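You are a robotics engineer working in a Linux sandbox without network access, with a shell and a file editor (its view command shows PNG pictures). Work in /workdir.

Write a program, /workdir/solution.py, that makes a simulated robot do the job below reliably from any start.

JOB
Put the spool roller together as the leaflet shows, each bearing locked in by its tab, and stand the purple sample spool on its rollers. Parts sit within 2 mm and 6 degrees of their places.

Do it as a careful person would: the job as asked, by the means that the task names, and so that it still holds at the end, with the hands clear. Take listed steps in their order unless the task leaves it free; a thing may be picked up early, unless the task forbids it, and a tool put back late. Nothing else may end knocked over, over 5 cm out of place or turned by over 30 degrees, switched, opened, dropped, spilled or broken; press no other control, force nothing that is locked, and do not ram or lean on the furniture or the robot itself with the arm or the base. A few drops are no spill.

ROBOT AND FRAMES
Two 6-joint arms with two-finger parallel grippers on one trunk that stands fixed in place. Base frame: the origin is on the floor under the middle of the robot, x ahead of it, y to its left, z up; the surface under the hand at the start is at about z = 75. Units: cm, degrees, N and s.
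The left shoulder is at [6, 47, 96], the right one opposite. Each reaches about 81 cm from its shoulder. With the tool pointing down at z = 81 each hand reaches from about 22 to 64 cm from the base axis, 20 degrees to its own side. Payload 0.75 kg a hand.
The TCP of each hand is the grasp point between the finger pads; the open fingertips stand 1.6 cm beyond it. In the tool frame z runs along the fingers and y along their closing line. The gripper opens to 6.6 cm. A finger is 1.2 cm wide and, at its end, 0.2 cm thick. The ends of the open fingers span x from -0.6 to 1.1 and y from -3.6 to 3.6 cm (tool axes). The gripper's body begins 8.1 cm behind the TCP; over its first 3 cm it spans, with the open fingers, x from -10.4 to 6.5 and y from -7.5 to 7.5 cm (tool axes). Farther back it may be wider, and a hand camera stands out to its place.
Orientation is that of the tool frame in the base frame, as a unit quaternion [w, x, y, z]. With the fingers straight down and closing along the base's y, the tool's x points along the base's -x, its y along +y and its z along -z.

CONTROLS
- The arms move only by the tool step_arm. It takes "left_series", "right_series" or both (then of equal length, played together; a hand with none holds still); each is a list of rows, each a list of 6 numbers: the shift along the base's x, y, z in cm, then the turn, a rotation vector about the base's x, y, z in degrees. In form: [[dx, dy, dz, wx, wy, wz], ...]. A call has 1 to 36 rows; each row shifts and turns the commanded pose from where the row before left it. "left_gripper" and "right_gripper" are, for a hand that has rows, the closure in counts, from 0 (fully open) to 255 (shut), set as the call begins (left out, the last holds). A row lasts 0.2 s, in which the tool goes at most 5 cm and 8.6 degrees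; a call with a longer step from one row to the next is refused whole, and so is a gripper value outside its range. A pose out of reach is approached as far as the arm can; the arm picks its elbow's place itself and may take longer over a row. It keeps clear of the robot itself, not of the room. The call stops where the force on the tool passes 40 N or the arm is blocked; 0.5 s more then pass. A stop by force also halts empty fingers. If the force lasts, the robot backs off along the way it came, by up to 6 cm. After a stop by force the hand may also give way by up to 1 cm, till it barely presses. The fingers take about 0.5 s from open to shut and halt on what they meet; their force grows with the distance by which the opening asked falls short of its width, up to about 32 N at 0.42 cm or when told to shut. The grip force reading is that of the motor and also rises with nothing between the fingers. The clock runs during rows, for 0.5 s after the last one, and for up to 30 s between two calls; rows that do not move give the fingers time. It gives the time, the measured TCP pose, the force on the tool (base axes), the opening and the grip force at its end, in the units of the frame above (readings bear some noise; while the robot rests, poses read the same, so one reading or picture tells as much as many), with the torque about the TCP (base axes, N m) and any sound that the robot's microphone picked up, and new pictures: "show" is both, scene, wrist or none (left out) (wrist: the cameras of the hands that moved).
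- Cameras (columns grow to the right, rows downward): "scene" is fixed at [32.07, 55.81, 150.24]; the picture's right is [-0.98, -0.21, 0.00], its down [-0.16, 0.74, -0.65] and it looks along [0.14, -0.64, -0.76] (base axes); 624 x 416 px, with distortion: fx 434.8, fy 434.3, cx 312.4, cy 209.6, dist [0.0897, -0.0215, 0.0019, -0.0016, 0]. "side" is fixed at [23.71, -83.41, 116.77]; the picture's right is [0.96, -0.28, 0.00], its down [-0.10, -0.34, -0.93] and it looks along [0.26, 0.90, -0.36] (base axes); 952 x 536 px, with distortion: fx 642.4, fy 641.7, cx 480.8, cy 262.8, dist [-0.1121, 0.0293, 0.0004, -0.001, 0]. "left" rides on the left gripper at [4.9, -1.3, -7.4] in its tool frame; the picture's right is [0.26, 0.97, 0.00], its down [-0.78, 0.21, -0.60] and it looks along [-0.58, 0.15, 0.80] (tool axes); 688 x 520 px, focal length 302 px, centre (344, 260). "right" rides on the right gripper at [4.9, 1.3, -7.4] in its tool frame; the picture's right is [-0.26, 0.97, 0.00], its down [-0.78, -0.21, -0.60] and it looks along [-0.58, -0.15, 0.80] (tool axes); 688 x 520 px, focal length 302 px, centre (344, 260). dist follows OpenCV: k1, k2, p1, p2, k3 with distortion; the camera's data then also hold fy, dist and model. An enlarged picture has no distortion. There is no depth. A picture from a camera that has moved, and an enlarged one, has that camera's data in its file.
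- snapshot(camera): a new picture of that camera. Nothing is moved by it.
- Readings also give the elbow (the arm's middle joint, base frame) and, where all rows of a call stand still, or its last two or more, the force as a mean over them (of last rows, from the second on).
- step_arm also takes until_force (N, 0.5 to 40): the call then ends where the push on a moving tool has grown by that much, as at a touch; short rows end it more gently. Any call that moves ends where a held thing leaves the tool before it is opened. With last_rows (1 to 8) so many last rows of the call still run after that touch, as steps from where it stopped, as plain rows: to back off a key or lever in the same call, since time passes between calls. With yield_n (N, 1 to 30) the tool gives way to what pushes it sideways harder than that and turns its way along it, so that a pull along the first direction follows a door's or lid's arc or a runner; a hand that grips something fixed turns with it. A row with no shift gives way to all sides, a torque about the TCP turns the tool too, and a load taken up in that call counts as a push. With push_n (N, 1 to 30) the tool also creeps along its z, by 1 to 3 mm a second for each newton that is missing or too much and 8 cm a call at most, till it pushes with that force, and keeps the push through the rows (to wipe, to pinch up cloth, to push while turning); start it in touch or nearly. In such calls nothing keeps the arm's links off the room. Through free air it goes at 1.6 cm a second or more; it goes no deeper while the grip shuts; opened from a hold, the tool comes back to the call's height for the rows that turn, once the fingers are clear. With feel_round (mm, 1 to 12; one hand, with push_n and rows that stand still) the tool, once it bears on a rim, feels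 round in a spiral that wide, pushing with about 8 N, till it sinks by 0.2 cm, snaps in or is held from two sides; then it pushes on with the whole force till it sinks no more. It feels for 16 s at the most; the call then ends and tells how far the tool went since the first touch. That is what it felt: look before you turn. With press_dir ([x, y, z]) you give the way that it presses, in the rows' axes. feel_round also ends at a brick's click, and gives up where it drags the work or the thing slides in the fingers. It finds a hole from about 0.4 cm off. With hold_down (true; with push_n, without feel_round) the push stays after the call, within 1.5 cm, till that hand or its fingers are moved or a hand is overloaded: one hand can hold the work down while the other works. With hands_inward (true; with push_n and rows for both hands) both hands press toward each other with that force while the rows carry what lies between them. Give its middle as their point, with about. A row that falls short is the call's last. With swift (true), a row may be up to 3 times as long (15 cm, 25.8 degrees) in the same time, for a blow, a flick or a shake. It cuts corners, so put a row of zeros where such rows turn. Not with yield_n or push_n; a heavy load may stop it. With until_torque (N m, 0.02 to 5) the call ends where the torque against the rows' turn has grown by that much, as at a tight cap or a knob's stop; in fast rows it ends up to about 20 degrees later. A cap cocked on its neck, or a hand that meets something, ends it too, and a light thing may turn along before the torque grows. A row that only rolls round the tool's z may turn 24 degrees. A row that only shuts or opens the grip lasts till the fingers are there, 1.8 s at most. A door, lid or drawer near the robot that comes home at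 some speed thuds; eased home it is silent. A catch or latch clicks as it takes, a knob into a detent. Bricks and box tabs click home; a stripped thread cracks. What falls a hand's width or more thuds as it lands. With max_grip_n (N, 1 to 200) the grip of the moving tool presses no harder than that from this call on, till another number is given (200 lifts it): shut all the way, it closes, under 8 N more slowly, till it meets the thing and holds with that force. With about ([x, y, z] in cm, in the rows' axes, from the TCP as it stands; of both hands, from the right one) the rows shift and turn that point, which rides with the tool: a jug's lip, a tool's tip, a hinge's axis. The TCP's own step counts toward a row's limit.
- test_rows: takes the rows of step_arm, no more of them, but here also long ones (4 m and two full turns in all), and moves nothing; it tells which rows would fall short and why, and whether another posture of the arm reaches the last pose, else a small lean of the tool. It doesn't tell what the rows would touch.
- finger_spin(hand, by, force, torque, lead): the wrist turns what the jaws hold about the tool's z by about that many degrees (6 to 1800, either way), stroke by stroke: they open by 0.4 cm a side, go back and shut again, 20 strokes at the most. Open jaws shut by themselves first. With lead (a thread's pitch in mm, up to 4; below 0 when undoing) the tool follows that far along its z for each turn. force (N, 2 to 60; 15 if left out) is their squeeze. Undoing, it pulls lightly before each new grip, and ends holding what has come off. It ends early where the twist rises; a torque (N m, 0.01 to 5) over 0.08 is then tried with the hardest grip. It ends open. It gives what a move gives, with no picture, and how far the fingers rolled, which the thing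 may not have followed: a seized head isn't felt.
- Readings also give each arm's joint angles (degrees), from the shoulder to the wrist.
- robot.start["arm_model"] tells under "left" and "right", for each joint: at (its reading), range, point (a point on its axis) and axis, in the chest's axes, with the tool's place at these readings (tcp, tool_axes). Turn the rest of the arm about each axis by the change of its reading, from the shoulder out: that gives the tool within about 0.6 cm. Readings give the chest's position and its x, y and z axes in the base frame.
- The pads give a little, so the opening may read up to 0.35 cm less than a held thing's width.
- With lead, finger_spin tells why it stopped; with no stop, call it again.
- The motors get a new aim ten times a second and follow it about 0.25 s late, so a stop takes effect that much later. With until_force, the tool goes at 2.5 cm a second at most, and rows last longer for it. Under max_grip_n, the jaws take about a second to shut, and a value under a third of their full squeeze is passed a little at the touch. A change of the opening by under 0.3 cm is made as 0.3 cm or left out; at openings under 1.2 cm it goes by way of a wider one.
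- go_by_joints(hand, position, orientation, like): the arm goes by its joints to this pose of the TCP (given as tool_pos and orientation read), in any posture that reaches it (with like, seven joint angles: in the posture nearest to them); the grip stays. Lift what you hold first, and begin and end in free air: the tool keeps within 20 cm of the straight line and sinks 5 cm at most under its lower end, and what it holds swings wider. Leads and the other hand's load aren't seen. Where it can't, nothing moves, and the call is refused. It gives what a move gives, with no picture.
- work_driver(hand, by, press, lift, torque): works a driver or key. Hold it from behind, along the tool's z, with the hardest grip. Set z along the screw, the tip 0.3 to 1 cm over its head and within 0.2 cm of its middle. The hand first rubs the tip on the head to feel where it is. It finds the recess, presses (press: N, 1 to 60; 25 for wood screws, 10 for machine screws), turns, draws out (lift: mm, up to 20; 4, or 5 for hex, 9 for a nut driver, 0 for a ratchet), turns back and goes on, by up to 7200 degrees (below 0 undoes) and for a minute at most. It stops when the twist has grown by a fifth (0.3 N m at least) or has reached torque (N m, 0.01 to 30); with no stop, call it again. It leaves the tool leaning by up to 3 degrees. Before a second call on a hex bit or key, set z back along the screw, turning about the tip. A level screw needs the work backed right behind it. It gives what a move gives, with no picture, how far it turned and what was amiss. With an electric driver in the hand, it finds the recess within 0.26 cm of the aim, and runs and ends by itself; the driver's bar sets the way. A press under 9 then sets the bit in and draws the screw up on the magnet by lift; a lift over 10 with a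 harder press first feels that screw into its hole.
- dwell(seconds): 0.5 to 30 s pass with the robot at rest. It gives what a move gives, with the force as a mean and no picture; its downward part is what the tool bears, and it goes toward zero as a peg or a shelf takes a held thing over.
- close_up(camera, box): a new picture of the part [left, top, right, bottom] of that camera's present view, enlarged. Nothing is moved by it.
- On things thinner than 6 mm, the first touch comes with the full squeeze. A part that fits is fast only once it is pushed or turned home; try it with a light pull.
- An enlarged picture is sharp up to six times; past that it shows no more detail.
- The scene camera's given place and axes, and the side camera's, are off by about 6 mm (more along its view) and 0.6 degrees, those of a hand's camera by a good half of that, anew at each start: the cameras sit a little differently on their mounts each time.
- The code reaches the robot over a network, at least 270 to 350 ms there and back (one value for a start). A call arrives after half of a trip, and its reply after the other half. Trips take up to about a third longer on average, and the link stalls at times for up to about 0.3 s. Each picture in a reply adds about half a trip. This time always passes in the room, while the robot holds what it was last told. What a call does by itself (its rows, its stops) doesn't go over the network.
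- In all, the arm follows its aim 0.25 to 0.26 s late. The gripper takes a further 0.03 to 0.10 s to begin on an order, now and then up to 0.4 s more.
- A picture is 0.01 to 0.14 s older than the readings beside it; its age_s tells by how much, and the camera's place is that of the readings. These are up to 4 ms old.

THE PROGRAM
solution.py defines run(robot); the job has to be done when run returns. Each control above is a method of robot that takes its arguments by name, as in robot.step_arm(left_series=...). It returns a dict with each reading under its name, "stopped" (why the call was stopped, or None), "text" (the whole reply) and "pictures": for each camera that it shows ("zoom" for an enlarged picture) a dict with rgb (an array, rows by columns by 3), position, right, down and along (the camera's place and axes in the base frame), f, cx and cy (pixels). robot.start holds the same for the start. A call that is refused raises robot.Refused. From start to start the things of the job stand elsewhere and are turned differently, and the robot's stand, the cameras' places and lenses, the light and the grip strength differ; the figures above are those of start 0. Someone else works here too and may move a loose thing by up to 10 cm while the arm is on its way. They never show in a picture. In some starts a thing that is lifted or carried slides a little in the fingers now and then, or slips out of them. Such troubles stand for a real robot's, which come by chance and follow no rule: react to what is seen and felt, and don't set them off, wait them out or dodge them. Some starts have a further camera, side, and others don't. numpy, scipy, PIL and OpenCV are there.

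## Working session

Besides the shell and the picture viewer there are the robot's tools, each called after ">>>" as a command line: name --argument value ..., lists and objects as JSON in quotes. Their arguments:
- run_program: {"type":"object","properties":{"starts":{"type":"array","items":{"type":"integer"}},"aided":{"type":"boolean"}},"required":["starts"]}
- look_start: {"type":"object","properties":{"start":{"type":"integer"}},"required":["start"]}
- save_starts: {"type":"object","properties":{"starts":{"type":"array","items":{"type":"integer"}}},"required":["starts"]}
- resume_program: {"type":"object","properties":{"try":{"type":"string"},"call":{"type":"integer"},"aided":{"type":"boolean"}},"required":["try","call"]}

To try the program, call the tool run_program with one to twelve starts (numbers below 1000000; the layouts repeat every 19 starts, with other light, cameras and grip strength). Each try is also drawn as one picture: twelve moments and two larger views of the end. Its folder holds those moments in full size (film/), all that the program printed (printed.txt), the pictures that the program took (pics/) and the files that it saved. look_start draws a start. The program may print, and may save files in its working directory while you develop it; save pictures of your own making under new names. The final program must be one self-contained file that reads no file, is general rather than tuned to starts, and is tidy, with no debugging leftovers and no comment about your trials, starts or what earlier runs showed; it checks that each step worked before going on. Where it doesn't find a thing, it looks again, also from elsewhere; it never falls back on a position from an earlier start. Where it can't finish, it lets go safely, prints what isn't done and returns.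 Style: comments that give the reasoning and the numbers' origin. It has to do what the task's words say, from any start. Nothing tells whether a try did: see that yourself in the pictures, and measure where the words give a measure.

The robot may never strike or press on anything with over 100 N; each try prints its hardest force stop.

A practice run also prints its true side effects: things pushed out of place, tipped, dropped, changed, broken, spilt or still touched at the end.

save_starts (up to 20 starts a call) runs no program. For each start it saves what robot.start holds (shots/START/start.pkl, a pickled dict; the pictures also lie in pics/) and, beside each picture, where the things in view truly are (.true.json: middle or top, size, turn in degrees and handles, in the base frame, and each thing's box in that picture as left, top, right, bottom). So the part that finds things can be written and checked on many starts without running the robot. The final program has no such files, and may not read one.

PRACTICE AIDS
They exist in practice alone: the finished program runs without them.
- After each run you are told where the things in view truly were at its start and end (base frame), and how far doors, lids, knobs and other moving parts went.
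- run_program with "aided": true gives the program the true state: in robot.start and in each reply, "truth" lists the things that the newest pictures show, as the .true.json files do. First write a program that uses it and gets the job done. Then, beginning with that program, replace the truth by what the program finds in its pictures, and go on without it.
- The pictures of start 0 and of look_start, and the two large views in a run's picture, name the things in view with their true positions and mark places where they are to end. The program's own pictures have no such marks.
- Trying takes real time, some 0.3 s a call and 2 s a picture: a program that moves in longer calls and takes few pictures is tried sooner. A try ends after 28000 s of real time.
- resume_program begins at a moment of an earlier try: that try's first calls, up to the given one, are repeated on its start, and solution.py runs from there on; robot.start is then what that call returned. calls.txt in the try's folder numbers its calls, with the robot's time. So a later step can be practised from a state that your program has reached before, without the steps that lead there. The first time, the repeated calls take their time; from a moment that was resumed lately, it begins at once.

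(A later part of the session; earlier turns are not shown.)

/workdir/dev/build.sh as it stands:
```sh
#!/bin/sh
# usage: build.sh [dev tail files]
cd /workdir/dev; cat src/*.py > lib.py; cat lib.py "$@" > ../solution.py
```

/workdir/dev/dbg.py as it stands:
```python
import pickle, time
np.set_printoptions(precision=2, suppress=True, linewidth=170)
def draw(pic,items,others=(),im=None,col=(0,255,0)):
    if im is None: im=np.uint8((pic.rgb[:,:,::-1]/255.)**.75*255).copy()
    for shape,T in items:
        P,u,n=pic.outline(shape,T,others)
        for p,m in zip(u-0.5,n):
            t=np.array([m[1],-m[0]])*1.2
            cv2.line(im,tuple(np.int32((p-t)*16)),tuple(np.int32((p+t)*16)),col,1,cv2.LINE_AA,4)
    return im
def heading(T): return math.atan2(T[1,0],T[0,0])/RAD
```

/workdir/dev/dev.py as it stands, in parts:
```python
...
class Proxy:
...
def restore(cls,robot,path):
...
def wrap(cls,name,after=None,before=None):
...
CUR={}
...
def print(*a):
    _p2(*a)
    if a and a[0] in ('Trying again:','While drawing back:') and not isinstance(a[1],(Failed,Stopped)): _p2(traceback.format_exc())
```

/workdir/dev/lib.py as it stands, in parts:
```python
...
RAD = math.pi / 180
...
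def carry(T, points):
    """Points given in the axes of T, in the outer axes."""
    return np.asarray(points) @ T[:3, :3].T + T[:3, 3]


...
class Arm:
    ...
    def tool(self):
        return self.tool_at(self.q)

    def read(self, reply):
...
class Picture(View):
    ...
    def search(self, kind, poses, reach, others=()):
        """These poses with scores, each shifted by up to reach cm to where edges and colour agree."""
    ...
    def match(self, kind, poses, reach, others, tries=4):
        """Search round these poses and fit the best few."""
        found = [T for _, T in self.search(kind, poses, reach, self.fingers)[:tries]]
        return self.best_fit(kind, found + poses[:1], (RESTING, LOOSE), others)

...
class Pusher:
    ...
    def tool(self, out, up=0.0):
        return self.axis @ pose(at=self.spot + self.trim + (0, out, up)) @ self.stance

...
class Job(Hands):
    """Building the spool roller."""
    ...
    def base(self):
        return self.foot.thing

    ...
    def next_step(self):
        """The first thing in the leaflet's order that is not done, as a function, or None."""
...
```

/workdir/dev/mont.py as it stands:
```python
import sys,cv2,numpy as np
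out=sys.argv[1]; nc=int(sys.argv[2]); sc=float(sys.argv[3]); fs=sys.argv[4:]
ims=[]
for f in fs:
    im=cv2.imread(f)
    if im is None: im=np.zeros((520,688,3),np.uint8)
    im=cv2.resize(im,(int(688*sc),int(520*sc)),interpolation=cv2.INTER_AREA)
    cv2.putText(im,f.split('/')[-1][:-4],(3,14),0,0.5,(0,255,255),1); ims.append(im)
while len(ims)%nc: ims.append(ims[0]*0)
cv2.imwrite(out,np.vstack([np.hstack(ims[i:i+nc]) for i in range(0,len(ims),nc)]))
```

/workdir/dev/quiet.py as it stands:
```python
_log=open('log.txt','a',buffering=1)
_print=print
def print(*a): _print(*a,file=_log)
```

View /tmp/m.png

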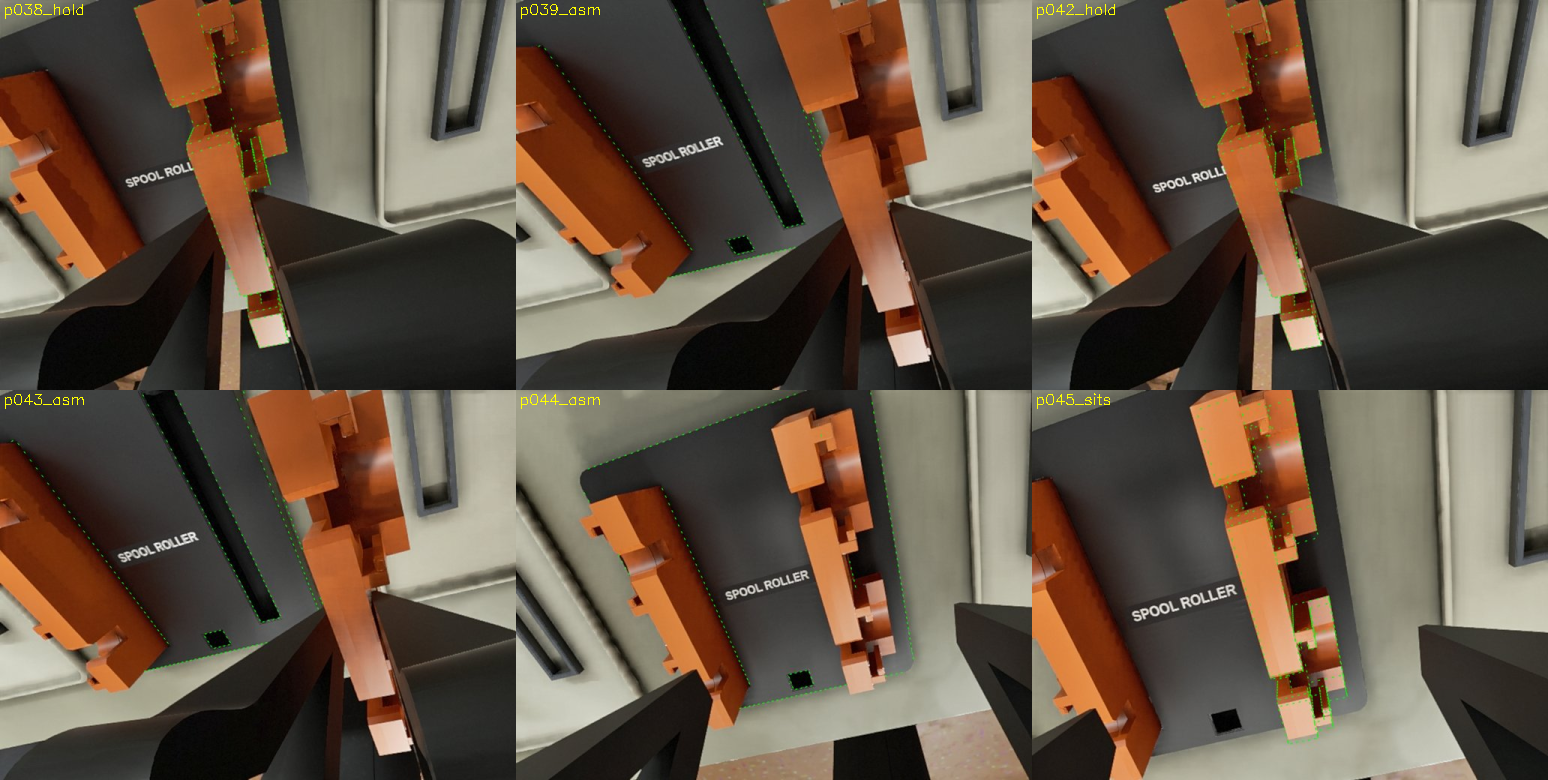

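```bash
cd /workdir/runs; cat > /tmp/pk.py <<'EOF'
import re,glob,sys
for d in sorted(glob.glob('0[23]*_start*')):
    if d[:3]<'025': continue
    try: s=open(d+'/log.txt').read()
    except: continue
    for blk in s.split('== CP')[1:]:
        m=re.match(r' \d+ build_in (frame|guide|spool)',blk)
        if not m or ' peck ' not in blk: continue
        b=blk[blk.index(' peck '):]
        pre=b.split(' seat ')[0]
        pr=[[float(x) for x in l.split('[')[1].split(']')[0].split()] for l in pre.splitlines() if l.startswith(' press')]
        g=[[float(x) for x in l.split('[')[1].split(']')[0].split()] for l in pre.splitlines() if l.startswith(' glide')]
        last=[[float(x) for x in l.split('[')[1].split(']')[0].split()] for l in b.splitlines() if l.startswith((' glide',' press'))][-1]
        arm=re.search(r'take \d+ (\w+).*lean (\d+)',blk)
        if len(pr)>0 or last[2]>.15: print(d,m[1],arm and arm.groups(),len(pr),'z',[p[2] for p in pr][:5],'ok at',g[-2][:2],'end',last[:3])
EOF
python3 /tmp/pk.py | cut -c1-190; grep -c " peck " 02[5-9]*/log.txt 03*/log.txt | awk -F: '{s+=$2} END{print s}'
```

```text
175Traceback (most recent call last):
  File "/tmp/pk.py", line 13, in <module>
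    last=[[float(x) for x in l.split('[')[1].split(']')[0].split()] for l in b.splitlines() if l.startswith((' glide',' press'))][-1]
         ~~~~~~~~~~~~~~~~~~~~~~~~~~~~~~~~~~~~~~~~~~~~~~~~~~~~~~~~~~~~~~~~~~~~~~~~~~~~~~~~~~~~~~~~~~~~~~~~~~~~~~~~~~~~~~~~~~~~~~~~^^^^
IndexError: list index out of range
```

```bash
cd /workdir/runs; sed -i "s/        pre=b.split/        if ' glide' not in b: continue\n        pre=b.split/" /tmp/pk.py; python3 /tmp/pk.py | cut -c1-190; grep -A14 " peck " 037_start130/log.txt | head -50 | cut -c1-150
```

```text
  peck 127
     glide 129 [-0.14  0.08  1.05 -0.13  0.03 -0.13] F [2.  0.7 4.4]
     glide 131 [ 0.1   0.07  1.08  0.21 -0.21 -0.12] F [-2.9 -4.3  3.3]
     glide 132 [ 0.08 -0.22  0.6  -0.35  0.02 -0.05] F [2.1 1.9 0.2]
  seat 132
     glide 133 [ 0.08 -0.19  0.03 -0.01  0.02 -0.06] F [-5.8 -6.5  3.2]
  assembly 138 right True [-0.05 -0.06 -0.   -0.06  0.04  0.11] z 75.00 whole 0.94 sp 0.60 sh 0.99 vw 0.69 col 1.00 p028_asm
  sits 139 right frame True [-0.07 -0.02  0.01 -0.08  0.19 -0.05]  sp 0.02 sh 0.92 vw 0.98 col 0.96 p029_sits
== CP 139 build_in frame t 339 cpu 63 pics 62
  look frame True [49.23  8.97 77.91] [ 0.03 -0.03  0.01  0.15  0.01  0.08] sp 0.02 sh 0.85 vw 0.88 col 0.95 p030_look_frame
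 take 144 left frame cost 4.2 w 1.76 gap 2.96 lean 20 [49.23  8.97 77.91]
  last look 0.81 p031_lastlook
  shut 1.68
  took gap 1.68 miss [-0.01  0.    0.08  0.    0.02  0.  ]
  hold 153 True [-0.01  0.04 -0.04 -0.42  0.11  0.04] raw [-0.01  0.04 -0.03 -0.42  0.11  0.04] lean 20  sp 0.02 sh 0.90 vw 0.89 col 0.76 p032_hold
--
  peck 156
     glide 158 [0.16 0.13 1.04 0.12 0.12 0.1 ] F [0.2 1.1 3.6]
     glide 160 [-0.12  0.04  0.99  0.01  0.02  0.11] F [ 0.5 -1.   0.9]
     glide 161 [-0.05 -0.07  0.88  0.13  0.03  0.11] F [-4.9  8.   4.8]
     press 162 [-0.46  0.17  0.15  0.46  0.73  0.21] F [-0.5  0.5  1.1]
  seat 162
     glide 163 [-0.44  0.14  0.15  0.04  0.25  0.06] F [ 3.1 -4.4  1.6]
     press 164 [-0.42  0.18  0.14 -0.07  0.14  0.06] F [0.6 1.3 7. ]
  assembly 170 left True [-0.26  0.23  0.01 -0.04 -0.12  0.48] z 74.99 whole 0.85 sp 0.48 sh 0.80 vw 0.46 col 1.00 p034_asm
  sits 171 left frame True [-0.1  -0.04  0.04  0.09  0.36 -0.1 ]  sp 0.04 sh 0.98 vw 0.97 col 0.93 p035_sits
== CP 171 build_in roller t 408 cpu 69 pics 69
  look roller True [ 54.48 -27.36  76.69] [-0.08 -0.   -0.   -0.04 -0.   -0.23] sp 0.00 sh 0.87 vw 1.00 col 0.93 p036_look_roller
 take 175 right roller cost 1.4 w 1.80 gap 2.70 lean 0 [ 54.48 -27.36  76.69]
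  last look 0.89 p037_lastlook
  shut 1.66
--
  peck 657
     glide 659 [-0.1  -0.1   1.21 -0.08  0.04 -0.15] F [-0.9  0.4  1.3]
     glide 660 [-0.04 -0.07  0.88 -0.14 -0.21 -0.08] F [-1.3  1.5  7.6]
     press 661 [-0.07  0.18  0.48  0.03 -0.03  0.17] F [ 1.3 -2.8  3. ]
  seat 661
     glide 662 [-0.06  0.22 -0.09  0.03  0.04 -0.21] F [0.1 0.4 4.2]
  assembly 668 left True [-0.07  0.1  -0.01  0.08 -0.15 -0.62] z 74.99 whole 0.88 sp 0.88 sh 0.96 vw 0.41 col 1.00 p120_asm
  sits 669 left guide True [ 0.01 -0.    0.05  0.13  0.3   1.75]  sp 0.04 sh 0.99 vw 0.83 col 1.00 p121_sits
== CP 669 build_in spool t 1440 cpu 143 pics 166
  take_aim 669 left q [ 57.07  40.12  66.21   5.67  62.67 145.07] slack [ 0.25 -0.53 -0.05 -0.27  0.17  0.43] sag [ 0.17  0.05 -0.5  -0.14  0.25  0.45
  look spool True [ 48.78 -40.23  81.99] [ 0.1  -0.01 -0.    0.04  0.   -0.27] sp 0.00 sh 0.94 vw 0.94 col 0.67 p122_look_spool
 take 674 right spool cost 1.7 w 5.00 gap 6.60 lean 15 [ 48.78 -40.23  81.99]
  last look 0.61 p123_lastlook
  shut 4.98
  took gap 4.98 miss [ 0.06  0.   -0.    0.   -0.11  0.  ]
--
  peck 690
     glide 692 [-0.13  0.02  0.33 -0.26  0.31  0.18] F [ 5.4  7.1 -2.5]Traceback (most recent call last):
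  File "/tmp/pk.py", line 14, in <module>
    last=[[float(x) for x in l.split('[')[1].split(']')[0].split()] for l in b.splitlines() if l.startswith((' glide',' press'))][-1]
         ~~~~~~~~~~~~~~~~~~~~~~~~~~~~~~~~~~~~~~~~~~~~~~~~~~~~~~~~~~~~~~~~~~~~~~~~~~~~~~~~~~~~~~~~~~~~~~~~~~~~~~~~~~~~~~~~~~~~~~~~^^^^
IndexError: list index out of range
```

```bash
cd /workdir/runs; sed -i "s/l\.startswith/(' '+l.strip()).startswith/g" /tmp/pk.py; python3 /tmp/pk.py | cut -c1-170
```

```text
025_start88 frame ('right', '0') 1 z [0.43] ok at [0.08, 0.11] end [0.16, 0.16, 0.09]
025_start88 frame ('right', '0') 1 z [1.02] ok at [0.01, -0.13] end [0.12, -0.1, 0.06]
025_start88 guide ('left', '15') 2 z [0.9, 0.4] ok at [0.02, 0.03] end [0.07, 0.21, -0.07]
025_start89 frame ('right', '0') 6 z [0.94, 0.92, 0.93, 0.94, 0.98] ok at [0.01, 0.15] end [-0.28, 0.04, 0.04]
025_start90 frame ('left', '20') 1 z [0.0] ok at [-0.06, 0.07] end [-0.16, 0.12, 0.02]
025_start90 frame ('right', '0') 1 z [0.27] ok at [0.13, -0.05] end [0.1, 0.05, 0.02]
025_start90 guide ('left', '15') 1 z [0.38] ok at [0.05, 0.04] end [-0.03, 0.3, 0.14]
025_start91 frame ('right', '12') 1 z [0.41] ok at [-0.1, -0.08] end [-0.14, -0.14, 0.03]
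025_start91 frame ('right', '54') 4 z [0.63, 0.74, 0.75, 0.62] ok at [0.17, -0.11] end [0.22, 0.17, 0.09]
025_start92 frame ('left', '20') 1 z [0.14] ok at [-0.04, 0.04] end [-0.2, 0.28, 0.03]
025_start92 guide ('left', '15') 1 z [0.36] ok at [0.1, -0.07] end [-0.02, 0.17, -0.03]
025_start92 spool ('right', '15') 6 z [0.37, 0.36, 0.35, 0.39, 0.23] ok at [0.01, -0.01] end [-0.17, -0.03, 0.17]
025_start95 frame ('left', '12') 1 z [0.4] ok at [0.02, -0.11] end [-0.05, -0.1, 0.13]
025_start95 guide ('left', '15') 1 z [0.57] ok at [-0.1, 0.08] end [-0.17, 0.38, -0.03]
025_start96 frame ('right', '12') 1 z [0.2] ok at [0.05, 0.05] end [0.13, 0.11, -0.07]
025_start96 frame ('left', '0') 1 z [0.53] ok at [0.09, -0.12] end [-0.14, 0.06, 0.17]
025_start96 guide ('left', '15') 1 z [0.43] ok at [0.11, -0.0] end [0.07, -0.14, -0.06]
025_start97 frame ('left', '20') 1 z [0.25] ok at [0.06, -0.09] end [-0.21, 0.01, 0.14]
025_start97 frame ('right', '0') 1 z [0.43] ok at [-0.03, 0.04] end [0.08, -0.01, -0.05]
025_start97 guide ('left', '15') 1 z [0.31] ok at [-0.05, 0.05] end [-0.06, 0.17, -0.07]
025_start99 guide ('left', '15') 0 z [] ok at [-0.03, 0.02] end [-0.01, -0.01, 0.17]
025_start99 spool ('right', '0') 1 z [0.39] ok at [0.02, -0.03] end [0.21, 0.1, -0.01]
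028_start100 frame ('right', '0') 1 z [1.02] ok at [-0.01, 0.01] end [0.24, 0.01, 0.05]
028_start101 frame ('right', '0') 1 z [0.39] ok at [0.14, -0.03] end [0.07, -0.02, 0.0]
028_start101 guide ('left', '15') 1 z [0.47] ok at [0.01, 0.02] end [-0.1, 0.13, 0.09]
028_start102 frame ('left', '20') 1 z [1.01] ok at [0.13, 0.02] end [0.05, -0.13, 0.01]
028_start102 frame ('right', '12') 2 z [0.92, 0.12] ok at [0.05, 0.16] end [0.38, 0.32, -0.05]
028_start102 guide ('left', '15') 1 z [0.33] ok at [0.09, -0.06] end [-0.06, 0.23, -0.08]
028_start104 frame ('right', '0') 14 z [0.99, 0.99, 1.0, 0.98, 1.01] ok at [-0.04, -0.15] end [0.1, -0.22, -0.01]
028_start104 frame ('left', '0') 1 z [0.25] ok at [0.07, -0.02] end [-0.11, 0.09, 0.0]
028_start105 frame ('left', '20') 1 z [0.12] ok at [0.05, 0.11] end [-0.22, 0.2, 0.02]
028_start105 guide ('left', '15') 1 z [0.42] ok at [0.03, 0.04] end [-0.04, 0.09, -0.06]
028_start106 frame ('right', '12') 1 z [0.16] ok at [0.05, -0.1] end [0.24, 0.17, 0.12]
028_start106 guide ('left', '0') 1 z [0.98] ok at [-0.04, 0.0] end [-0.03, 0.04, 0.0]
028_start107 frame ('right', '0') 1 z [0.99] ok at [0.05, -0.09] end [0.07, -0.09, 0.0]
028_start107 guide ('left', '15') 1 z [0.45] ok at [-0.0, 0.02] end [0.01, 0.14, -0.03]
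028_start108 frame ('right', '0') 5 z [0.94, 0.97, 0.93, 0.93, 0.22] ok at [-0.06, 0.1] end [0.07, 0.3, -0.03]
028_start108 guide ('left', '0') 3 z [0.94, 0.85, 0.43] ok at [-0.03, -0.01] end [-0.15, 0.18, -0.03]
028_start109 frame ('left', '20') 1 z [0.15] ok at [0.07, 0.12] end [-0.29, 0.18, -0.02]
028_start110 frame ('right', '0') 3 z [0.96, 0.96, 0.38] ok at [-0.01, 0.01] end [0.14, -0.09, -0.04]
028_start111 frame ('left', '12') 1 z [0.02] ok at [-0.1, 0.05] end [-0.4, 0.56, 0.04]
028_start111 frame ('right', '0') 1 z [0.09] ok at [-0.06, -0.04] end [0.12, 0.11, -0.07]
028_start111 guide ('left', '15') 1 z [0.12] ok at [-0.1, 0.11] end [-0.15, 0.41, -0.04]
028_start111 spool ('right', '15') 1 z [0.38] ok at [-0.11, -0.01] end [-0.07, 0.03, -0.04]
034_start112 spool ('right', '0') 1 z [0.19] ok at [-0.05, 0.04] end [0.04, 0.17, 0.13]
034_start113 frame ('left', '0') 0 z [] ok at [-0.04, -0.07] end [-0.04, -0.07, 0.48]
034_start113 frame None 1 z [0.41] ok at [0.11, -0.06] end [-0.01, 0.02, -0.03]
034_start114 frame ('left', '12') 1 z [0.26] ok at [-0.01, 0.11] end [-0.33, 0.31, -0.01]
034_start114 frame ('right', '0') 1 z [0.39] ok at [-0.04, 0.01] end [0.02, -0.07, 0.09]
034_start114 guide ('left', '0') 1 z [0.39] ok at [0.04, -0.09] end [-0.08, 0.18, 0.0]
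034_start115 frame ('right', '12') 1 z [0.13] ok at [-0.02, -0.03] end [0.19, 0.3, -0.02]
034_start115 guide ('left', '15') 1 z [0.36] ok at [-0.04, 0.02] end [0.05, -0.16, -0.05]
034_start116 frame ('left', '20') 1 z [0.09] ok at [0.02, -0.09] end [-0.16, 0.23, 0.06]
034_start116 frame ('right', '0') 2 z [0.82, 0.47] ok at [0.03, -0.04] end [0.01, -0.03, 0.11]
034_start116 guide ('left', '15') 1 z [-0.05] ok at [-0.09, 0.12] end [-0.17, 0.39, -0.04]
034_start117 frame ('right', '0') 6 z [0.65, 0.79, 0.94, 0.96, 0.89] ok at [-0.08, -0.01] end [-0.2, 0.09, 0.0]
034_start117 frame ('left', '0') 1 z [0.39] ok at [-0.06, -0.01] end [-0.1, 0.06, -0.0]
034_start117 guide ('left', '0') 12 z [1.3, 1.29, 1.03, 0.83, 1.34] ok at [-0.11, 0.16] end [-0.01, -0.19, 0.52]
034_start117 guide None 0 z [] ok at [0.01, -0.06] end [0.06, -0.1, 0.53]
034_start118 frame ('left', '20') 7 z [0.98, 0.96, 0.98, 1.35, 1.22] ok at [-0.03, 0.07] end [-0.16, 0.44, 0.2]
034_start118 frame ('right', '0') 1 z [0.53] ok at [-0.13, -0.05] end [0.08, 0.0, -0.08]
034_start119 frame ('right', '12') 1 z [1.02] ok at [0.06, 0.06] end [-0.06, -0.08, 0.02]
034_start128 guide ('left', '15') 0 z [] ok at [-0.03, 0.01] end [0.0, 0.02, 0.23]
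034_start128 spool ('right', '0') 4 z [0.28, 0.58, 0.22, 0.52] ok at [-0.03, 0.01] end [0.11, 0.11, 0.13]
037_start122 frame ('left', '0') 1 z [0.42] ok at [-0.03, 0.05] end [-0.15, 0.12, 0.03]
037_start124 frame ('left', '20') 3 z [0.96, 0.97, 0.05] ok at [0.08, 0.1] end [-0.3, 0.4, 0.05]
037_start126 frame ('right', '0') 3 z [0.91, 0.91, 0.59] ok at [-0.07, -0.01] end [-0.14, -0.21, -0.1]
037_start127 frame ('right', '0') 10 z [1.02, 1.04, 1.02, 1.05, 1.07] ok at [-0.17, -0.06] end [-0.22, -0.29, 0.44]
037_start129 frame ('right', '0') 1 z [0.33] ok at [0.08, -0.03] end [0.07, -0.11, 0.04]
037_start129 guide ('left', '15') 1 z [0.9] ok at [-0.03, -0.03] end [-0.01, 0.04, -0.08]
037_start129 spool ('right', '0') 4 z [0.36, 0.35, 0.36, 0.39] ok at [0.01, -0.06] end [-0.01, -0.02, 0.09]
037_start130 frame ('left', '20') 1 z [0.15] ok at [-0.12, 0.04] end [-0.42, 0.18, 0.14]
037_start130 guide ('left', '15') 1 z [0.48] ok at [-0.1, -0.1] end [-0.06, 0.22, -0.09]
037_start131 frame ('left', '12') 1 z [0.49] ok at [0.08, -0.04] end [-0.04, 0.01, 0.01]
037_start131 guide ('left', '15') 1 z [0.5] ok at [0.06, -0.04] end [-0.09, 0.17, 0.09]
037_start132 spool ('right', '0') 2 z [0.34, -0.06] ok at [-0.08, 0.0] end [-0.18, -0.03, -0.05]
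037_start133 frame ('left', '12') 1 z [0.23] ok at [0.11, 0.06] end [-0.25, 0.22, 0.05]
037_start133 guide ('left', '15') 1 z [0.6] ok at [-0.12, -0.07] end [-0.13, 0.21, 0.02]
037_start134 frame ('left', '0') 1 z [0.39] ok at [0.03, -0.11] end [0.02, 0.02, 0.01]
037_start134 guide ('left', '15') 4 z [1.01, 0.65, 0.97, 0.38] ok at [0.03, 0.01] end [-0.01, -0.07, 0.01]
037_start135 frame ('left', '16') 1 z [-0.02] ok at [0.11, -0.0] end [-0.28, 0.28, -0.0]
037_start135 guide ('left', '15') 1 z [0.1] ok at [-0.09, 0.05] end [-0.06, 0.28, 0.05]
```

```bash
cd /workdir/runs/037_start127; python3 ../../dev/mont.py /tmp/m.png 3 0.75 p046* p047* p051*; cat ../../dev/dev.py | cut -c1-260 | sed -n 1,140p
```

```text
# ---- dev helpers
import traceback,os,sys
class Proxy:
    def __init__(s,robot): s.r=robot; s.start=robot.start; s.Refused=robot.Refused; s.n=0; s.t=0; s.pics=0
    def __getattr__(s,k):
        f=getattr(s.r,k)
        def g(**a):
            s.n+=1; r=f(**a); s.t=r.get('t',s.t); s.pics+=k in('snapshot','close_up')
            snd=[l for l in r.get('text','').split('\n') if any(w in l.lower() for w in ('click','sound','hear','thud','snap'))]
            if snd and k=='step_arm': print('   SOUND',s.n,snd)
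            if r.get('stopped'): print('   STOPPED',s.n,r['stopped'])
            for l in r.get('text','').split('\n'):
                if 'out of reach' in l: print('   SHORT',s.n,l[:170])
            return r
        return g
KINDS={k.name:k for k in PARTS}
NP=[0]; LAST={}; JOB=[]
def keep(name,pic,items=(),others=(),raw=False):
    NP[0]+=1; n=f'p{NP[0]:03d}_{name}'
    cv2.imwrite(n+'.jpg',draw(pic,items,others),[1,85])
    if raw: cv2.imwrite(n+'.png',pic.rgb[:,:,::-1]); pickle.dump(dict(f=pic.f,cx=pic.centre[0],cy=pic.centre[1],camera=pic.camera,fingers=[T for _,T in pic.fingers],T=[T for _,T in items]),open(n+'.pkl','wb'))
    return n
def places(b): return [b.foot]+[p for g in b.groups for p in g]
def checkpoint(b,name=''):
    ix=lambda t: b.things.index(t) if t in b.things else None
    pickle.dump(dict(n=b.robot.n,arms=[dict(errors=a.errors,aim=a.aim,sag=a.sag,esag=a.empty_sag,drawn=a.drawn_mount,held=ix(a.held),hold=a.hold,grasp=a.grasp and tuple(a.grasp),q=a.q,gap=a.gap) for a in b.arms],
        things=[(t.kind.name,t.T,t.seat) for t in b.things],trays=b.trays,places=[ix(p.thing) for p in places(b)]),open(f'cp_{b.robot.n}.pkl','wb'))
    print('== CP',b.robot.n,name,'t %.0f cpu %.0f pics %d'%(b.robot.t,time.process_time(),b.robot.pics))
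def restore(cls,robot,path):
    d=pickle.load(open(path,'rb')); robot.n=d['n']
    pics={a:dict(right=(1,0,0),down=(0,1,0),along=(0,0,1),position=(0,0,0)) for a in('left','right')}
    st=dict(robot.start,pictures=pics)
    for a,s in zip(('left','right'),d['arms']):
        for k,v in (('_orientation',(0,0,1,0)),('_tool_pos',(35,0,100)),('_finger_gap',s.get('gap',OPEN)),('_contact_force',(0,0,0))): st.setdefault(a+k,v)
    robot.start=st; b=cls(robot)
    b.things=[Thing(KINDS[k],T) for k,T,c in d['things']]; b.trays=d['trays']
    b.walls.append((CLUTTER, pose(at=(max(tray[0, 3] for tray in b.trays), 0, 0))))
    for t,x in zip(b.things,d['things']): t.seat=x[2]
    for p,i in zip(places(b),d.get('places',[])):
        if i is not None:
            p.thing=b.things[i]
    for a,s in zip(b.arms,d['arms']):
        a.drawn_mount=s['drawn']; a.set_errors(s['errors']); a.aim=s['aim']; a.sag=s['sag']; a.empty_sag=s.get('esag',s['sag']); a.hold=s['hold']; a.held=None if s['held'] is None else b.things[s['held']]; a.q=s['q']
        a.grasp=s.get('grasp') and Grasp(*s['grasp'])
    return b
def wrap(cls,name,after=None,before=None):
    f=getattr(cls,name)
    def g(self,*a,**k):
        if before: before(self,*a,**k)
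        try: r=f(self,*a,**k)
        except Failed:
            if after and name in('see_hold','inspect'): after(self,'FAIL',*a,**k)
            raise
        if after: after(self,r,*a,**k)
        return r
    setattr(cls,name,g)
def _bf(pic,r,kind,starts,cov,others):
    if len(starts)==28: LAST['alt']=(round(r[2],2),round(pic.merit(kind,r,others),2)); return
    LAST['alt']=''; LAST.update(prev=LAST.get('share',0),pic=pic,kind=kind,shape=kind.shape,T=r[0],share=r[2],others=others,start=starts[-1])
wrap(Picture,'best_fit',_bf)
def last(name,raw=False):
    L=LAST; return 'sp %.2f sh %.2f vw %.2f col %.2f '%(L['pic'].spill(L['kind'],L['T'],L['others']),L['share'],L['pic'].in_view(L['shape'],L['T'],L['others']),L['pic'].coloured(L['kind'],L['T'],L['others']))+keep(name,L['pic'],[(L['shape'],L['T'])],L['others'
lean=lambda T: round(angle(T[:3,2],-UP))
wrap(Bench,'recognise',lambda b,r,arm,kind,*a: print('  recognise',arm.name,kind.name,'YES' if r else 'no',carry(LAST['T'],kind.shape.centre),last('rec_'+kind.name+('_y' if r else '_n'))))
wrap(Bench,'scan',lambda b,r,arm,target,*a: print('  scan',arm.name,target,'t %.0f cpu %.0f'%(b.robot.t,time.process_time()),[k.name for k in b.missing()]))
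wrap(Calibration,'solve',lambda c,r: print('  cal',c.views[-1][0].name,c.views[-1][2],'mis %.1f max %.1f'%(r[-1],r.max())))
wrap(Bench,'view',lambda b,r,arm,target,way,d: r or print('  no view',arm.name,target,way,d))
wrap(Bench,'look',lambda b,r,arm,thing,reach,picture=None: (picture is None) and print('  look',thing.kind.name,r,thing.centre,apart(thing.T,LAST['was']),last('look_'+thing.kind.name)),lambda b,arm,thing,*a: LAST.update(was=thing.T))
wrap(Bench,'find_again',None,lambda b,t: print('  FIND AGAIN',t.kind.name,t.centre))
wrap(Hands,'take',lambda b,r,p: print('  took gap %.2f'%p.arm.gap,'miss',apart(inv(p.arm.hold),p.grasp.pose)),lambda b,p: print(' take',b.robot.n,p.arm.name,p.thing.kind.name,'cost %.1f w %.2f gap %.2f lean'%(p.cost,p.grasp.width,p.grasp.gap),lean(p.thing.T@p.
wrap(Hands,'see_hold',lambda b,r,arm: print('  hold',b.robot.n,r,apart(arm.hold,LAST['hold']),'raw',apart(inv(arm.tool)@LAST['T'],LAST['hold']),'lean',lean(arm.tool),LAST['alt'],last('hold')),lambda b,arm: LAST.update(hold=arm.hold))
wrap(Hands,'drag',lambda b,r,base,goal: print('  dragged',base.centre,heading(base.T)),lambda b,base,goal: print(' drag',b.robot.n,base.centre,heading(base.T)))
wrap(Hands,'put_down',None,lambda b,arm,spots: print(' put_down',b.robot.n,arm.held.kind.name,spots[0][:3,3]))
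wrap(Job,'see_assembly',lambda b,r,arm,*a: print('  assembly',b.robot.n,arm.name,bool(r),apart(b.base.T,LAST['base']),'z %.2f'%b.base.T[2,3],'whole %.2f'%LAST['prev'],last('asm')),lambda b,*a: LAST.update(base=b.base.T))
def _full(b,arm,place): return apart(inv(b.base.T@place.T)@arm.tool@arm.hold,np.eye(4))
CUR={}
wrap(Arm,'take_aim',None,lambda a: print('  take_aim',a.robot.n,a.name,'q',a.q,'slack',a.aim-a.q-a.droop(a.q),'sag',a.sag))
wrap(Arm,'grip',lambda a,r,gap: gap==0 and print('  shut %.2f'%a.gap))
wrap(Job,'seat',None,lambda b,*a: print('  seat',b.robot.n))
for _n in ('peck','tilt_in','cradle','corner_in'): wrap(Job,_n,lambda b,*a: CUR.clear(),(lambda n: lambda b,arm,place: (CUR.update(b=b,place=place),print(' ',n,b.robot.n)))(_n))
def _after(tag): return lambda arm,*a,**k: CUR and arm.held and print('    ',tag,arm.robot.n,_full(CUR['b'],arm,CUR['place']),'F',np.round(arm.force,1))
wrap(Arm,'glide',_after('glide')); wrap(Arm,'press',_after('press')); wrap(Job,'lean_on',lambda b,r,arm,*a: _after('lean ')(arm))
wrap(Job,'recover',None,lambda b,n: (CUR.clear(),print('  recover',b.robot.n,[(round(a.gap,2),apart(inv(LAST['G'])@a.tool,np.eye(4))) for a in b.arms if a is LAST.get('taker')])))
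wrap(Hands,'take',None,lambda b,p: LAST.update(G=p.thing.T@p.grasp.pose,taker=p.arm))
def _col(pic,r,kind,T,others=(),unseen=0.0):
    if unseen and sys._getframe(2).f_code.co_name=='take': print('  last look %.2f'%r,keep('lastlook',pic,[(kind.shape,T)],others))
wrap(Picture,'coloured',_col)
wrap(Job,'sits',lambda b,r,arm,place: print('  sits',b.robot.n,arm.name,place.kind.name,r,apart(inv(b.base.T@place.T)@LAST['T'],np.eye(4)),'out %.2f'%place.out if place.kind is BEARING else '',last('sits')))
_push=push
def push(ps,step,force):
    r=_push(ps,step,force); print('     push',step,force,'-> %.2f'%r,*[p.tip for p in ps],*[np.round(p.arm.force,1) for p in ps]); return r
wrap(Job,'next_step',lambda b,r: checkpoint(b,r and (r.__name__ if not hasattr(r,'func') else r.func.__name__+' '+r.args[0][0].kind.name)))
def finish(b,f):
    try: f()
    except BaseException: print(traceback.format_exc())
    NF[0]=-99; b.leave(); print('undone',dict(b.undone()))
    print('END t %.0f cpu %.0f calls %d pics %d'%(b.robot.t,time.process_time(),b.robot.n,b.robot.pics),'built',len(b.built()))
NF=[0]
def _abort(b,n):
    NF[0]+=1
    if NF[0]>0 and (NF[0]>9 or n>6 or b.robot.t>2600): raise KeyboardInterrupt('dev abort')
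wrap(Job,'recover',None,_abort)
_p2=print
def print(*a):
    _p2(*a)
    if a and a[0] in ('Trying again:','While drawing back:') and not isinstance(a[1],(Failed,Stopped)): _p2(traceback.format_exc())
```

View /tmp/m.png

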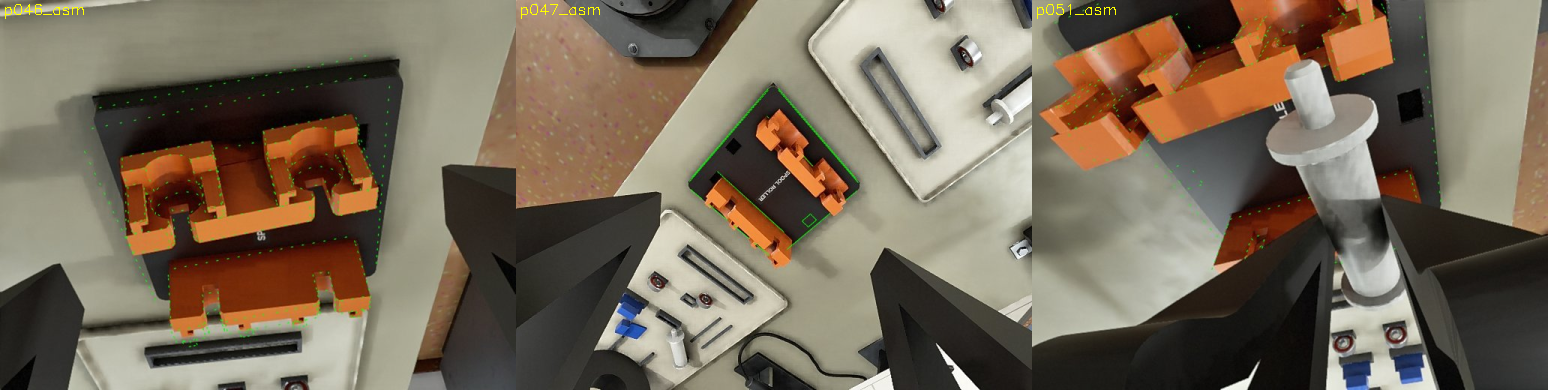

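```bash
cd /workdir; head -c 700 shots/0/pics/000_scene.true.json; echo; sed -n 190,200p runs/037_start127/calls.txt | cut -c1-120; grep -n " peck " -A12 runs/028_start104/log.txt | sed -n 1,30p | cut -c1-120; cat dev/e24.py
```

```text
{"time_s": 0.0, "things": [{"name": "roller base", "centre": [52.6, -4.0, 75.7], "size": [13.0, 13.2, 1.4], "yaw": -78.0, "tilt": 0, "foot_top_z": [75.0, 76.4], "box": [253, 192, 316, 240]}, {"name": "side frame", "centre": [47.2, 10.9, 77.9], "size": [2.5, 10.4, 5.0], "yaw": 91.0, "tilt": 0, "foot_top_z": [75.4, 80.4], "box": [266, 253, 320, 281]}, {"name": "roller", "centre": [53.2, 19.4, 76.7], "size": [8.3, 2.6, 2.6], "yaw": -89.0, "tilt": 0, "foot_top_z": [75.4, 77.9], "box": [239, 285, 262, 326]}, {"name": "small bearing", "centre": [42.0, 16.1, 76.5], "size": [0.7, 2.2, 2.2], "yaw": -89.0, "tilt": 1, "foot_top_z": [75.4, 77.6], "box": [307, 297, 319, 306]}, {"name": "locking tab", "ce
190 416.0 s step_arm
191 417.8 s step_arm
192 419.6 s step_arm
193 421.1 s step_arm
194 422.8 s step_arm
195 424.6 s step_arm
196 426.3 s step_arm
197 427.9 s step_arm
198 429.5 s step_arm
199 431.5 s step_arm
200 433.3 s step_arm
60:  peck 104
61-     glide 106 [-0.16  0.05  1.    0.1   0.13 -0.16] F [1.3 0.4 4.6]
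62-     glide 108 [ 0.03 -0.04  1.08 -0.02  0.13  0.07] F [-0.4 -0.4  2.1]
63-     glide 109 [-0.03 -0.16  0.99 -0.24  0.25  0.18] F [-0.5  0.5  9.9]
64-     press 110 [-0.05 -0.18  0.99 -0.36  0.37  0.18] F [0.1 0.6 7.9]
65-     glide 112 [ 0.14 -0.09  1.03 -0.24  0.14 -0.05] F [-0.5  1.1  1.8]
66-     glide 114 [ 0.11  0.12  1.   -0.02  0.02 -0.05] F [-3.2 -3.1  3. ]
67-     glide 115 [-0.03 -0.04  0.98 -0.24  0.26 -0.05] F [-4.4 -5.3  7.1]
68-     press 116 [-0.11 -0.11  0.99 -0.47  0.38 -0.05] F [1.4 3.2 8. ]
69-     glide 118 [-0.08 -0.01  1.04 -0.25  0.14  0.07] F [-0.4 -0.9 -0.4]
70-     glide 119 [-0.22 -0.16  1.   -0.47  0.38 -0.05] F [-3.8 -3.5  7. ]
71-     press 120 [-0.22 -0.19  1.   -0.58  0.38 -0.16] F [1.5 1.9 7.6]
72-     glide 122 [-0.15  0.02  1.02 -0.02  0.14 -0.05] F [ 0.7 -0.4  4.3]
--
126:  peck 205
127-     glide 207 [ 0.07 -0.02  1.07  0.04 -0.02  0.01] F [ 1.4 -1.3  1.2]
128-     glide 208 [-0.03 -0.13  0.79 -0.2  -0.23 -0.13] F [-1.1  0.4  6.9]
129-     press 209 [-0.17  0.09  0.25  0.26 -0.01 -0.14] F [-1.   1.1  1. ]
130-  seat 209
131-     glide 210 [-0.11  0.09  0.    0.03  0.    0.09] F [ 1.8 -2.1  8. ]
132-  assembly 215 left True [-0.1   0.2   0.02  0.24 -0.06  0.14] z 74.99 whole 0.91 sp 0.80 sh 0.99 vw 0.47 col 0.97 p
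133-  sits 216 left frame True [-0.05 -0.01  0.04  0.23  0.05  0.02]  sp 0.00 sh 0.91 vw 0.89 col 1.00 p037_sits
134-== CP 216 build_in roller t 436 cpu 54 pics 70
135-  look roller True [ 38.17 -23.73  76.69] [-0.03  0.04 -0.   -0.05  0.   -0.01] sp 0.01 sh 0.91 vw 1.00 col 0.95 p03
136- take 220 right roller cost 1.5 w 1.80 gap 2.70 lean 0 [ 38.17 -23.73  76.69]
137-  last look 0.90 p039_lastlook
138-  took gap 1.65 miss [ 0.   -0.05 -0.1  -0.12  0.    0.  ]
--
473:  peck 820
474-     glide 822 [ 0.39 -0.01  1.09 -0.32 -0.12 -0.09] F [-3.   5.3  1.6]
def pick(robot,cands):
    t=robot.start['t']; best=None
    for run,n in cands:
        for l in open(f'/workdir/runs/{run}/calls.txt'):
            w=l.split()
            if w and w[0]==str(n):
                d=abs(float(w[1])-t)
                if best is None or d<best[0]: best=(d,run,n)
    print('picked',best,t); return f'/workdir/runs/{best[1]}/cp_{best[2]}.pkl'
def _no(self,n): raise KeyboardInterrupt('stop')
Job.recover=_no
for _n in ('glide','press','move'): wrap(Arm,_n,(lambda n: lambda a,*x,**k: print('     ',n,a.robot.n,carry(a.tool,(PAD_X,0,1.6)),a.force))(_n))
def run(robot):
    b=restore(Job,Proxy(robot),pick(robot,[('034_start120',113),('034_start121',112)]))
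    try: b.next_step()()
    except (Failed,Stopped) as e: print('FAILED',e,[(a.q,a.tool[:3,3]) for a in b.arms])
```

```bash
cd /workdir/dev; cat > e25.py <<'EOF'
def _no(self,n): raise KeyboardInterrupt('stop')
Job.recover=_no
def tr(arm):
    r=arm.robot.snapshot(camera=arm.name)
    print('       truth',[(t['name'][:6],t['centre'],t['yaw'],t['tilt'],t['foot_top_z']) for t in r['truth'] if t['name'] in('roller base','side frame')])
    b=CUR['b']; T=arm.tool@arm.hold
    print('       mine base',b.base.centre,round(heading(b.base.T),1),'frame',carry(T,arm.held.shape.centre),round(heading(T),1),T[2,:3]/RAD)
wrap(Arm,'glide',lambda arm,*a,**k: CUR and arm.held and tr(arm))
def run(robot):
    b=restore(Job,Proxy(robot),'/workdir/runs/037_start127/cp_149.pkl')
    try: b.next_step()()
    except (Failed,Stopped) as e: print('FAILED',e)
EOF
./build.sh dbg.py quiet.py dev.py e25.py
```

```text
(no output)
```

>>> resume_program --try "037_start127" --call 149 --aided true

```text
start 127: the program ran to its end; ended at 412 s after 44 calls; force stops 0; side effects: none; picture: runs/038_start127/film.png
truly, at the start (base frame, cm): roller base middle [51.1, 0.0, 75.7], turned -95.0 degrees; side frame middle [47.4, 14.3, 77.9], turned 89.0 degrees; roller middle [53.8, 22.5, 76.7], turned -91.0 degrees; small bearing middle [42.5, 19.7, 76.5], turned -91.0 degrees; locking tab middle [42.1, 24.5, 77.2], turned -91.0 degrees; small bearing middle [47.5, 19.6, 76.5], turned -91.0 degrees; locking tab middle [47.6, 24.4, 77.2], turned -91.0 degrees; side frame middle [47.5, -14.4, 77.9], turned -91.0 degrees; roller middle [51.6, -27.9, 76.7], turned 134.0 degrees; small bearing middle [42.4, -19.7, 76.5], turned -91.0 degrees; locking tab middle [41.9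, -24.5, 77.2], turned -91.0 degrees; small bearing middle [48.6, -17.6, 76.5], turned -81.0 degrees; locking tab middle [44.6, -30.2, 75.9], turned -178.0 degrees; filament guide middle [47.8, 34.6, 77.7], turned -91.0 degrees; sample spool middle [47.2, -38.9, 82.0], turned 88.0 degrees; spool tray middle [47.3, -26.7, 75.6], turned -91.0 degrees
truly, at the end (base frame, cm): roller base middle [44.0, 0.0, 75.7], turned -90.0 degrees; side frame middle [44.0, 4.3, 77.9], turned 90.0 degrees; roller middle [53.8, 22.5, 76.7], turned -91.0 degrees; small bearing middle [42.5, 19.7, 76.5], turned -91.0 degrees; locking tab middle [42.1, 24.5, 77.2], turned -91.0 degrees; small bearing middle [47.5, 19.6, 76.5], turned -91.0 degrees; locking tab middle [47.6, 24.4, 77.2], turned -91.0 degrees; side frame middle [44.0, -4.3, 77.9], turned -90.0 degrees; roller middle [51.6, -27.9, 76.7], turned 134.0 degrees; small bearing middle [42.4, -19.7, 76.5], turned -91.0 degrees; locking tab middle [41.8, -24.5, 77.2], turned -91.0 degrees; small bearing middle [48.5, -17.6, 76.5], turned -81.0 degrees; locking tab middle [44.5, -30.2, 75.9], turned -178.0 degrees; filament guide middle [47.8, 34.6, 77.7], turned -91.0 degrees; sample spool middle [47.1, -38.9, 82.0], turned 88.0 degrees; spool tray middle [47.3, -26.7, 75.6], turned -91.0 degrees
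```

```bash
cd /workdir/runs; cut -c1-230 038_start127/log.txt | head -40
```

```text
== CP 149 build_in frame t 0 cpu 1 pics 0
  look frame True [ 47.26 -14.51  77.89] [ 0.04 -0.09  0.    0.08 -0.01  0.07] sp 0.01 sh 0.92 vw 0.97 col 0.91 p001_look_frame
 take 155 right frame cost 1.7 w 1.13 gap 2.33 lean 0 [ 47.26 -14.51  77.89]
  last look 0.79 p002_lastlook
  shut 1.06
  took gap 1.06 miss [ 0.08  0.   -0.17  0.   -0.04  0.  ]
  hold 164 True [-0.07 -0.16 -0.06  1.66  0.05  0.09] raw [-0.1  -0.17 -0.    1.66  0.06  0.1 ] lean 0  sp 0.02 sh 0.91 vw 0.66 col 0.64 p003_hold
  assembly 166 right True [ 0.04 -0.03 -0.    0.17  0.07 -0.02] z 75.00 whole 0.88 sp 0.11 sh 0.89 vw 0.46 col 1.00 p004_asm
  peck 167
     glide 169 [-0.04  0.03  1.17 -0.13 -0.09 -0.04] F [0.4 1.2 1.5]
       truth [('roller', [44.0, 0.0, 75.7], -90.0, 0, [75.0, 76.4]), ('side f', [44.0, 4.3, 77.9], 90.0, 0, [75.4, 80.4]), ('side f', [44.1, -4.6, 79.0], -90.0, 0, [76.5, 81.5])]
       mine base [43.76 -0.09 75.65] 0.1 frame [43.82 -4.47 79.06] -179.9 [ 0.14 -0.25 57.3 ]
     glide 171 [-0.12 -0.05  1.02 -0.26  0.14 -0.03] F [0.8 0.8 9.9]
       truth [('roller', [44.0, 0.0, 75.7], -90.0, 0, [75.0, 76.4]), ('side f', [44.0, 4.3, 77.9], 90.0, 0, [75.4, 80.4]), ('side f', [44.2, -4.5, 78.9], -90.0, 0, [76.4, 81.4])]
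       mine base [43.76 -0.09 75.65] 0.1 frame [43.89 -4.39 78.91] -179.9 [-0.09 -0.37 57.29]
     press 173 [-0.11 -0.06  1.02 -0.37  0.13 -0.02] F [-1.1 -1.9  6.1]
     glide 175 [ 0.02  0.02  1.05 -0.14 -0.08 -0.14] F [3.  1.7 4.3]
       truth [('roller', [44.0, 0.0, 75.7], -90.0, 0, [75.0, 76.4]), ('side f', [44.0, 4.3, 77.9], 90.0, 0, [75.4, 80.4]), ('side f', [44.1, -4.6, 78.9], -90.0, 1, [76.4, 81.4])]
       mine base [43.76 -0.09 75.65] 0.1 frame [43.76 -4.46 78.94] 180.0 [ 0.13 -0.25 57.3 ]
     glide 177 [-0.06 -0.05  1.04 -0.26  0.14 -0.14] F [ 0.2 -0.2 10.1]
       truth [('roller', [44.0, 0.0, 75.7], -90.0, 0, [75.0, 76.4]), ('side f', [44.0, 4.3, 77.9], 90.0, 0, [75.4, 80.4]), ('side f', [44.2, -4.5, 78.9], -90.0, 1, [76.4, 81.4])]
       mine base [43.76 -0.09 75.65] 0.1 frame [43.83 -4.39 78.93] 180.0 [-0.09 -0.38 57.29]
     press 179 [-0.06 -0.06  1.05 -0.26  0.14 -0.14] F [-1.6 -1.3  6.6]
     glide 181 [-0.03  0.04  1.03 -0.03  0.15 -0.02] F [1.7 1.  3.7]
       truth [('roller', [44.0, 0.0, 75.7], -90.0, 0, [75.0, 76.4]), ('side f', [44.0, 4.3, 77.9], 90.0, 0, [75.4, 80.4]), ('side f', [44.1, -4.6, 78.9], -90.0, 1, [76.4, 81.4])]
       mine base [43.76 -0.09 75.65] 0.1 frame [43.8  -4.47 78.92] -179.9 [-0.1  -0.15 57.3 ]
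     glide 183 [-0.09 -0.41  0.98 -0.62  0.36  0.09] F [-0.1 -0.2  5.7]
       truth [('roller', [44.0, 0.0, 75.7], -90.0, 0, [75.0, 76.4]), ('side f', [44.0, 4.3, 77.9], 90.0, 0, [75.4, 80.4]), ('side f', [44.2, -4.2, 78.8], -90.0, 1, [76.3, 81.4])]
       mine base [43.76 -0.09 75.65] 0.1 frame [43.85 -4.05 78.87] -179.8 [-0.31 -0.73 57.29]
     press 185 [ 0.16 -0.31  0.44 -0.4   0.24  0.26] F [0.7 1.4 1.9]
  seat 185
     glide 186 [ 0.16 -0.28  0.08 -0.04 -0.08  0.01] F [-5.6 -6.2  1.3]
       truth [('roller', [44.0, 0.0, 75.7], -90.0, 0, [75.0, 76.4]), ('side f', [44.0, 4.3, 77.9], 90.0, 0, [75.4, 80.4]), ('side f', [44.0, -4.3, 77.9], -90.0, 2, [75.4, 80.5])]
       mine base [43.76 -0.09 75.65] 0.1 frame [43.61 -4.15 77.97] -179.9 [ 0.13 -0.15 57.3 ]
  assembly 192 right True [-0.08 -0.04  0.   -0.12  0.01  0.18] z 75.00 whole 0.95 sp 0.60 sh 0.99 vw 0.45 col 0.97 p005_asm
  sits 193 right frame True [-0.03 -0.05  0.02 -0.23  0.17 -0.04]  sp 0.05 sh 0.95 vw 0.98 col 0.92 p006_sits
```

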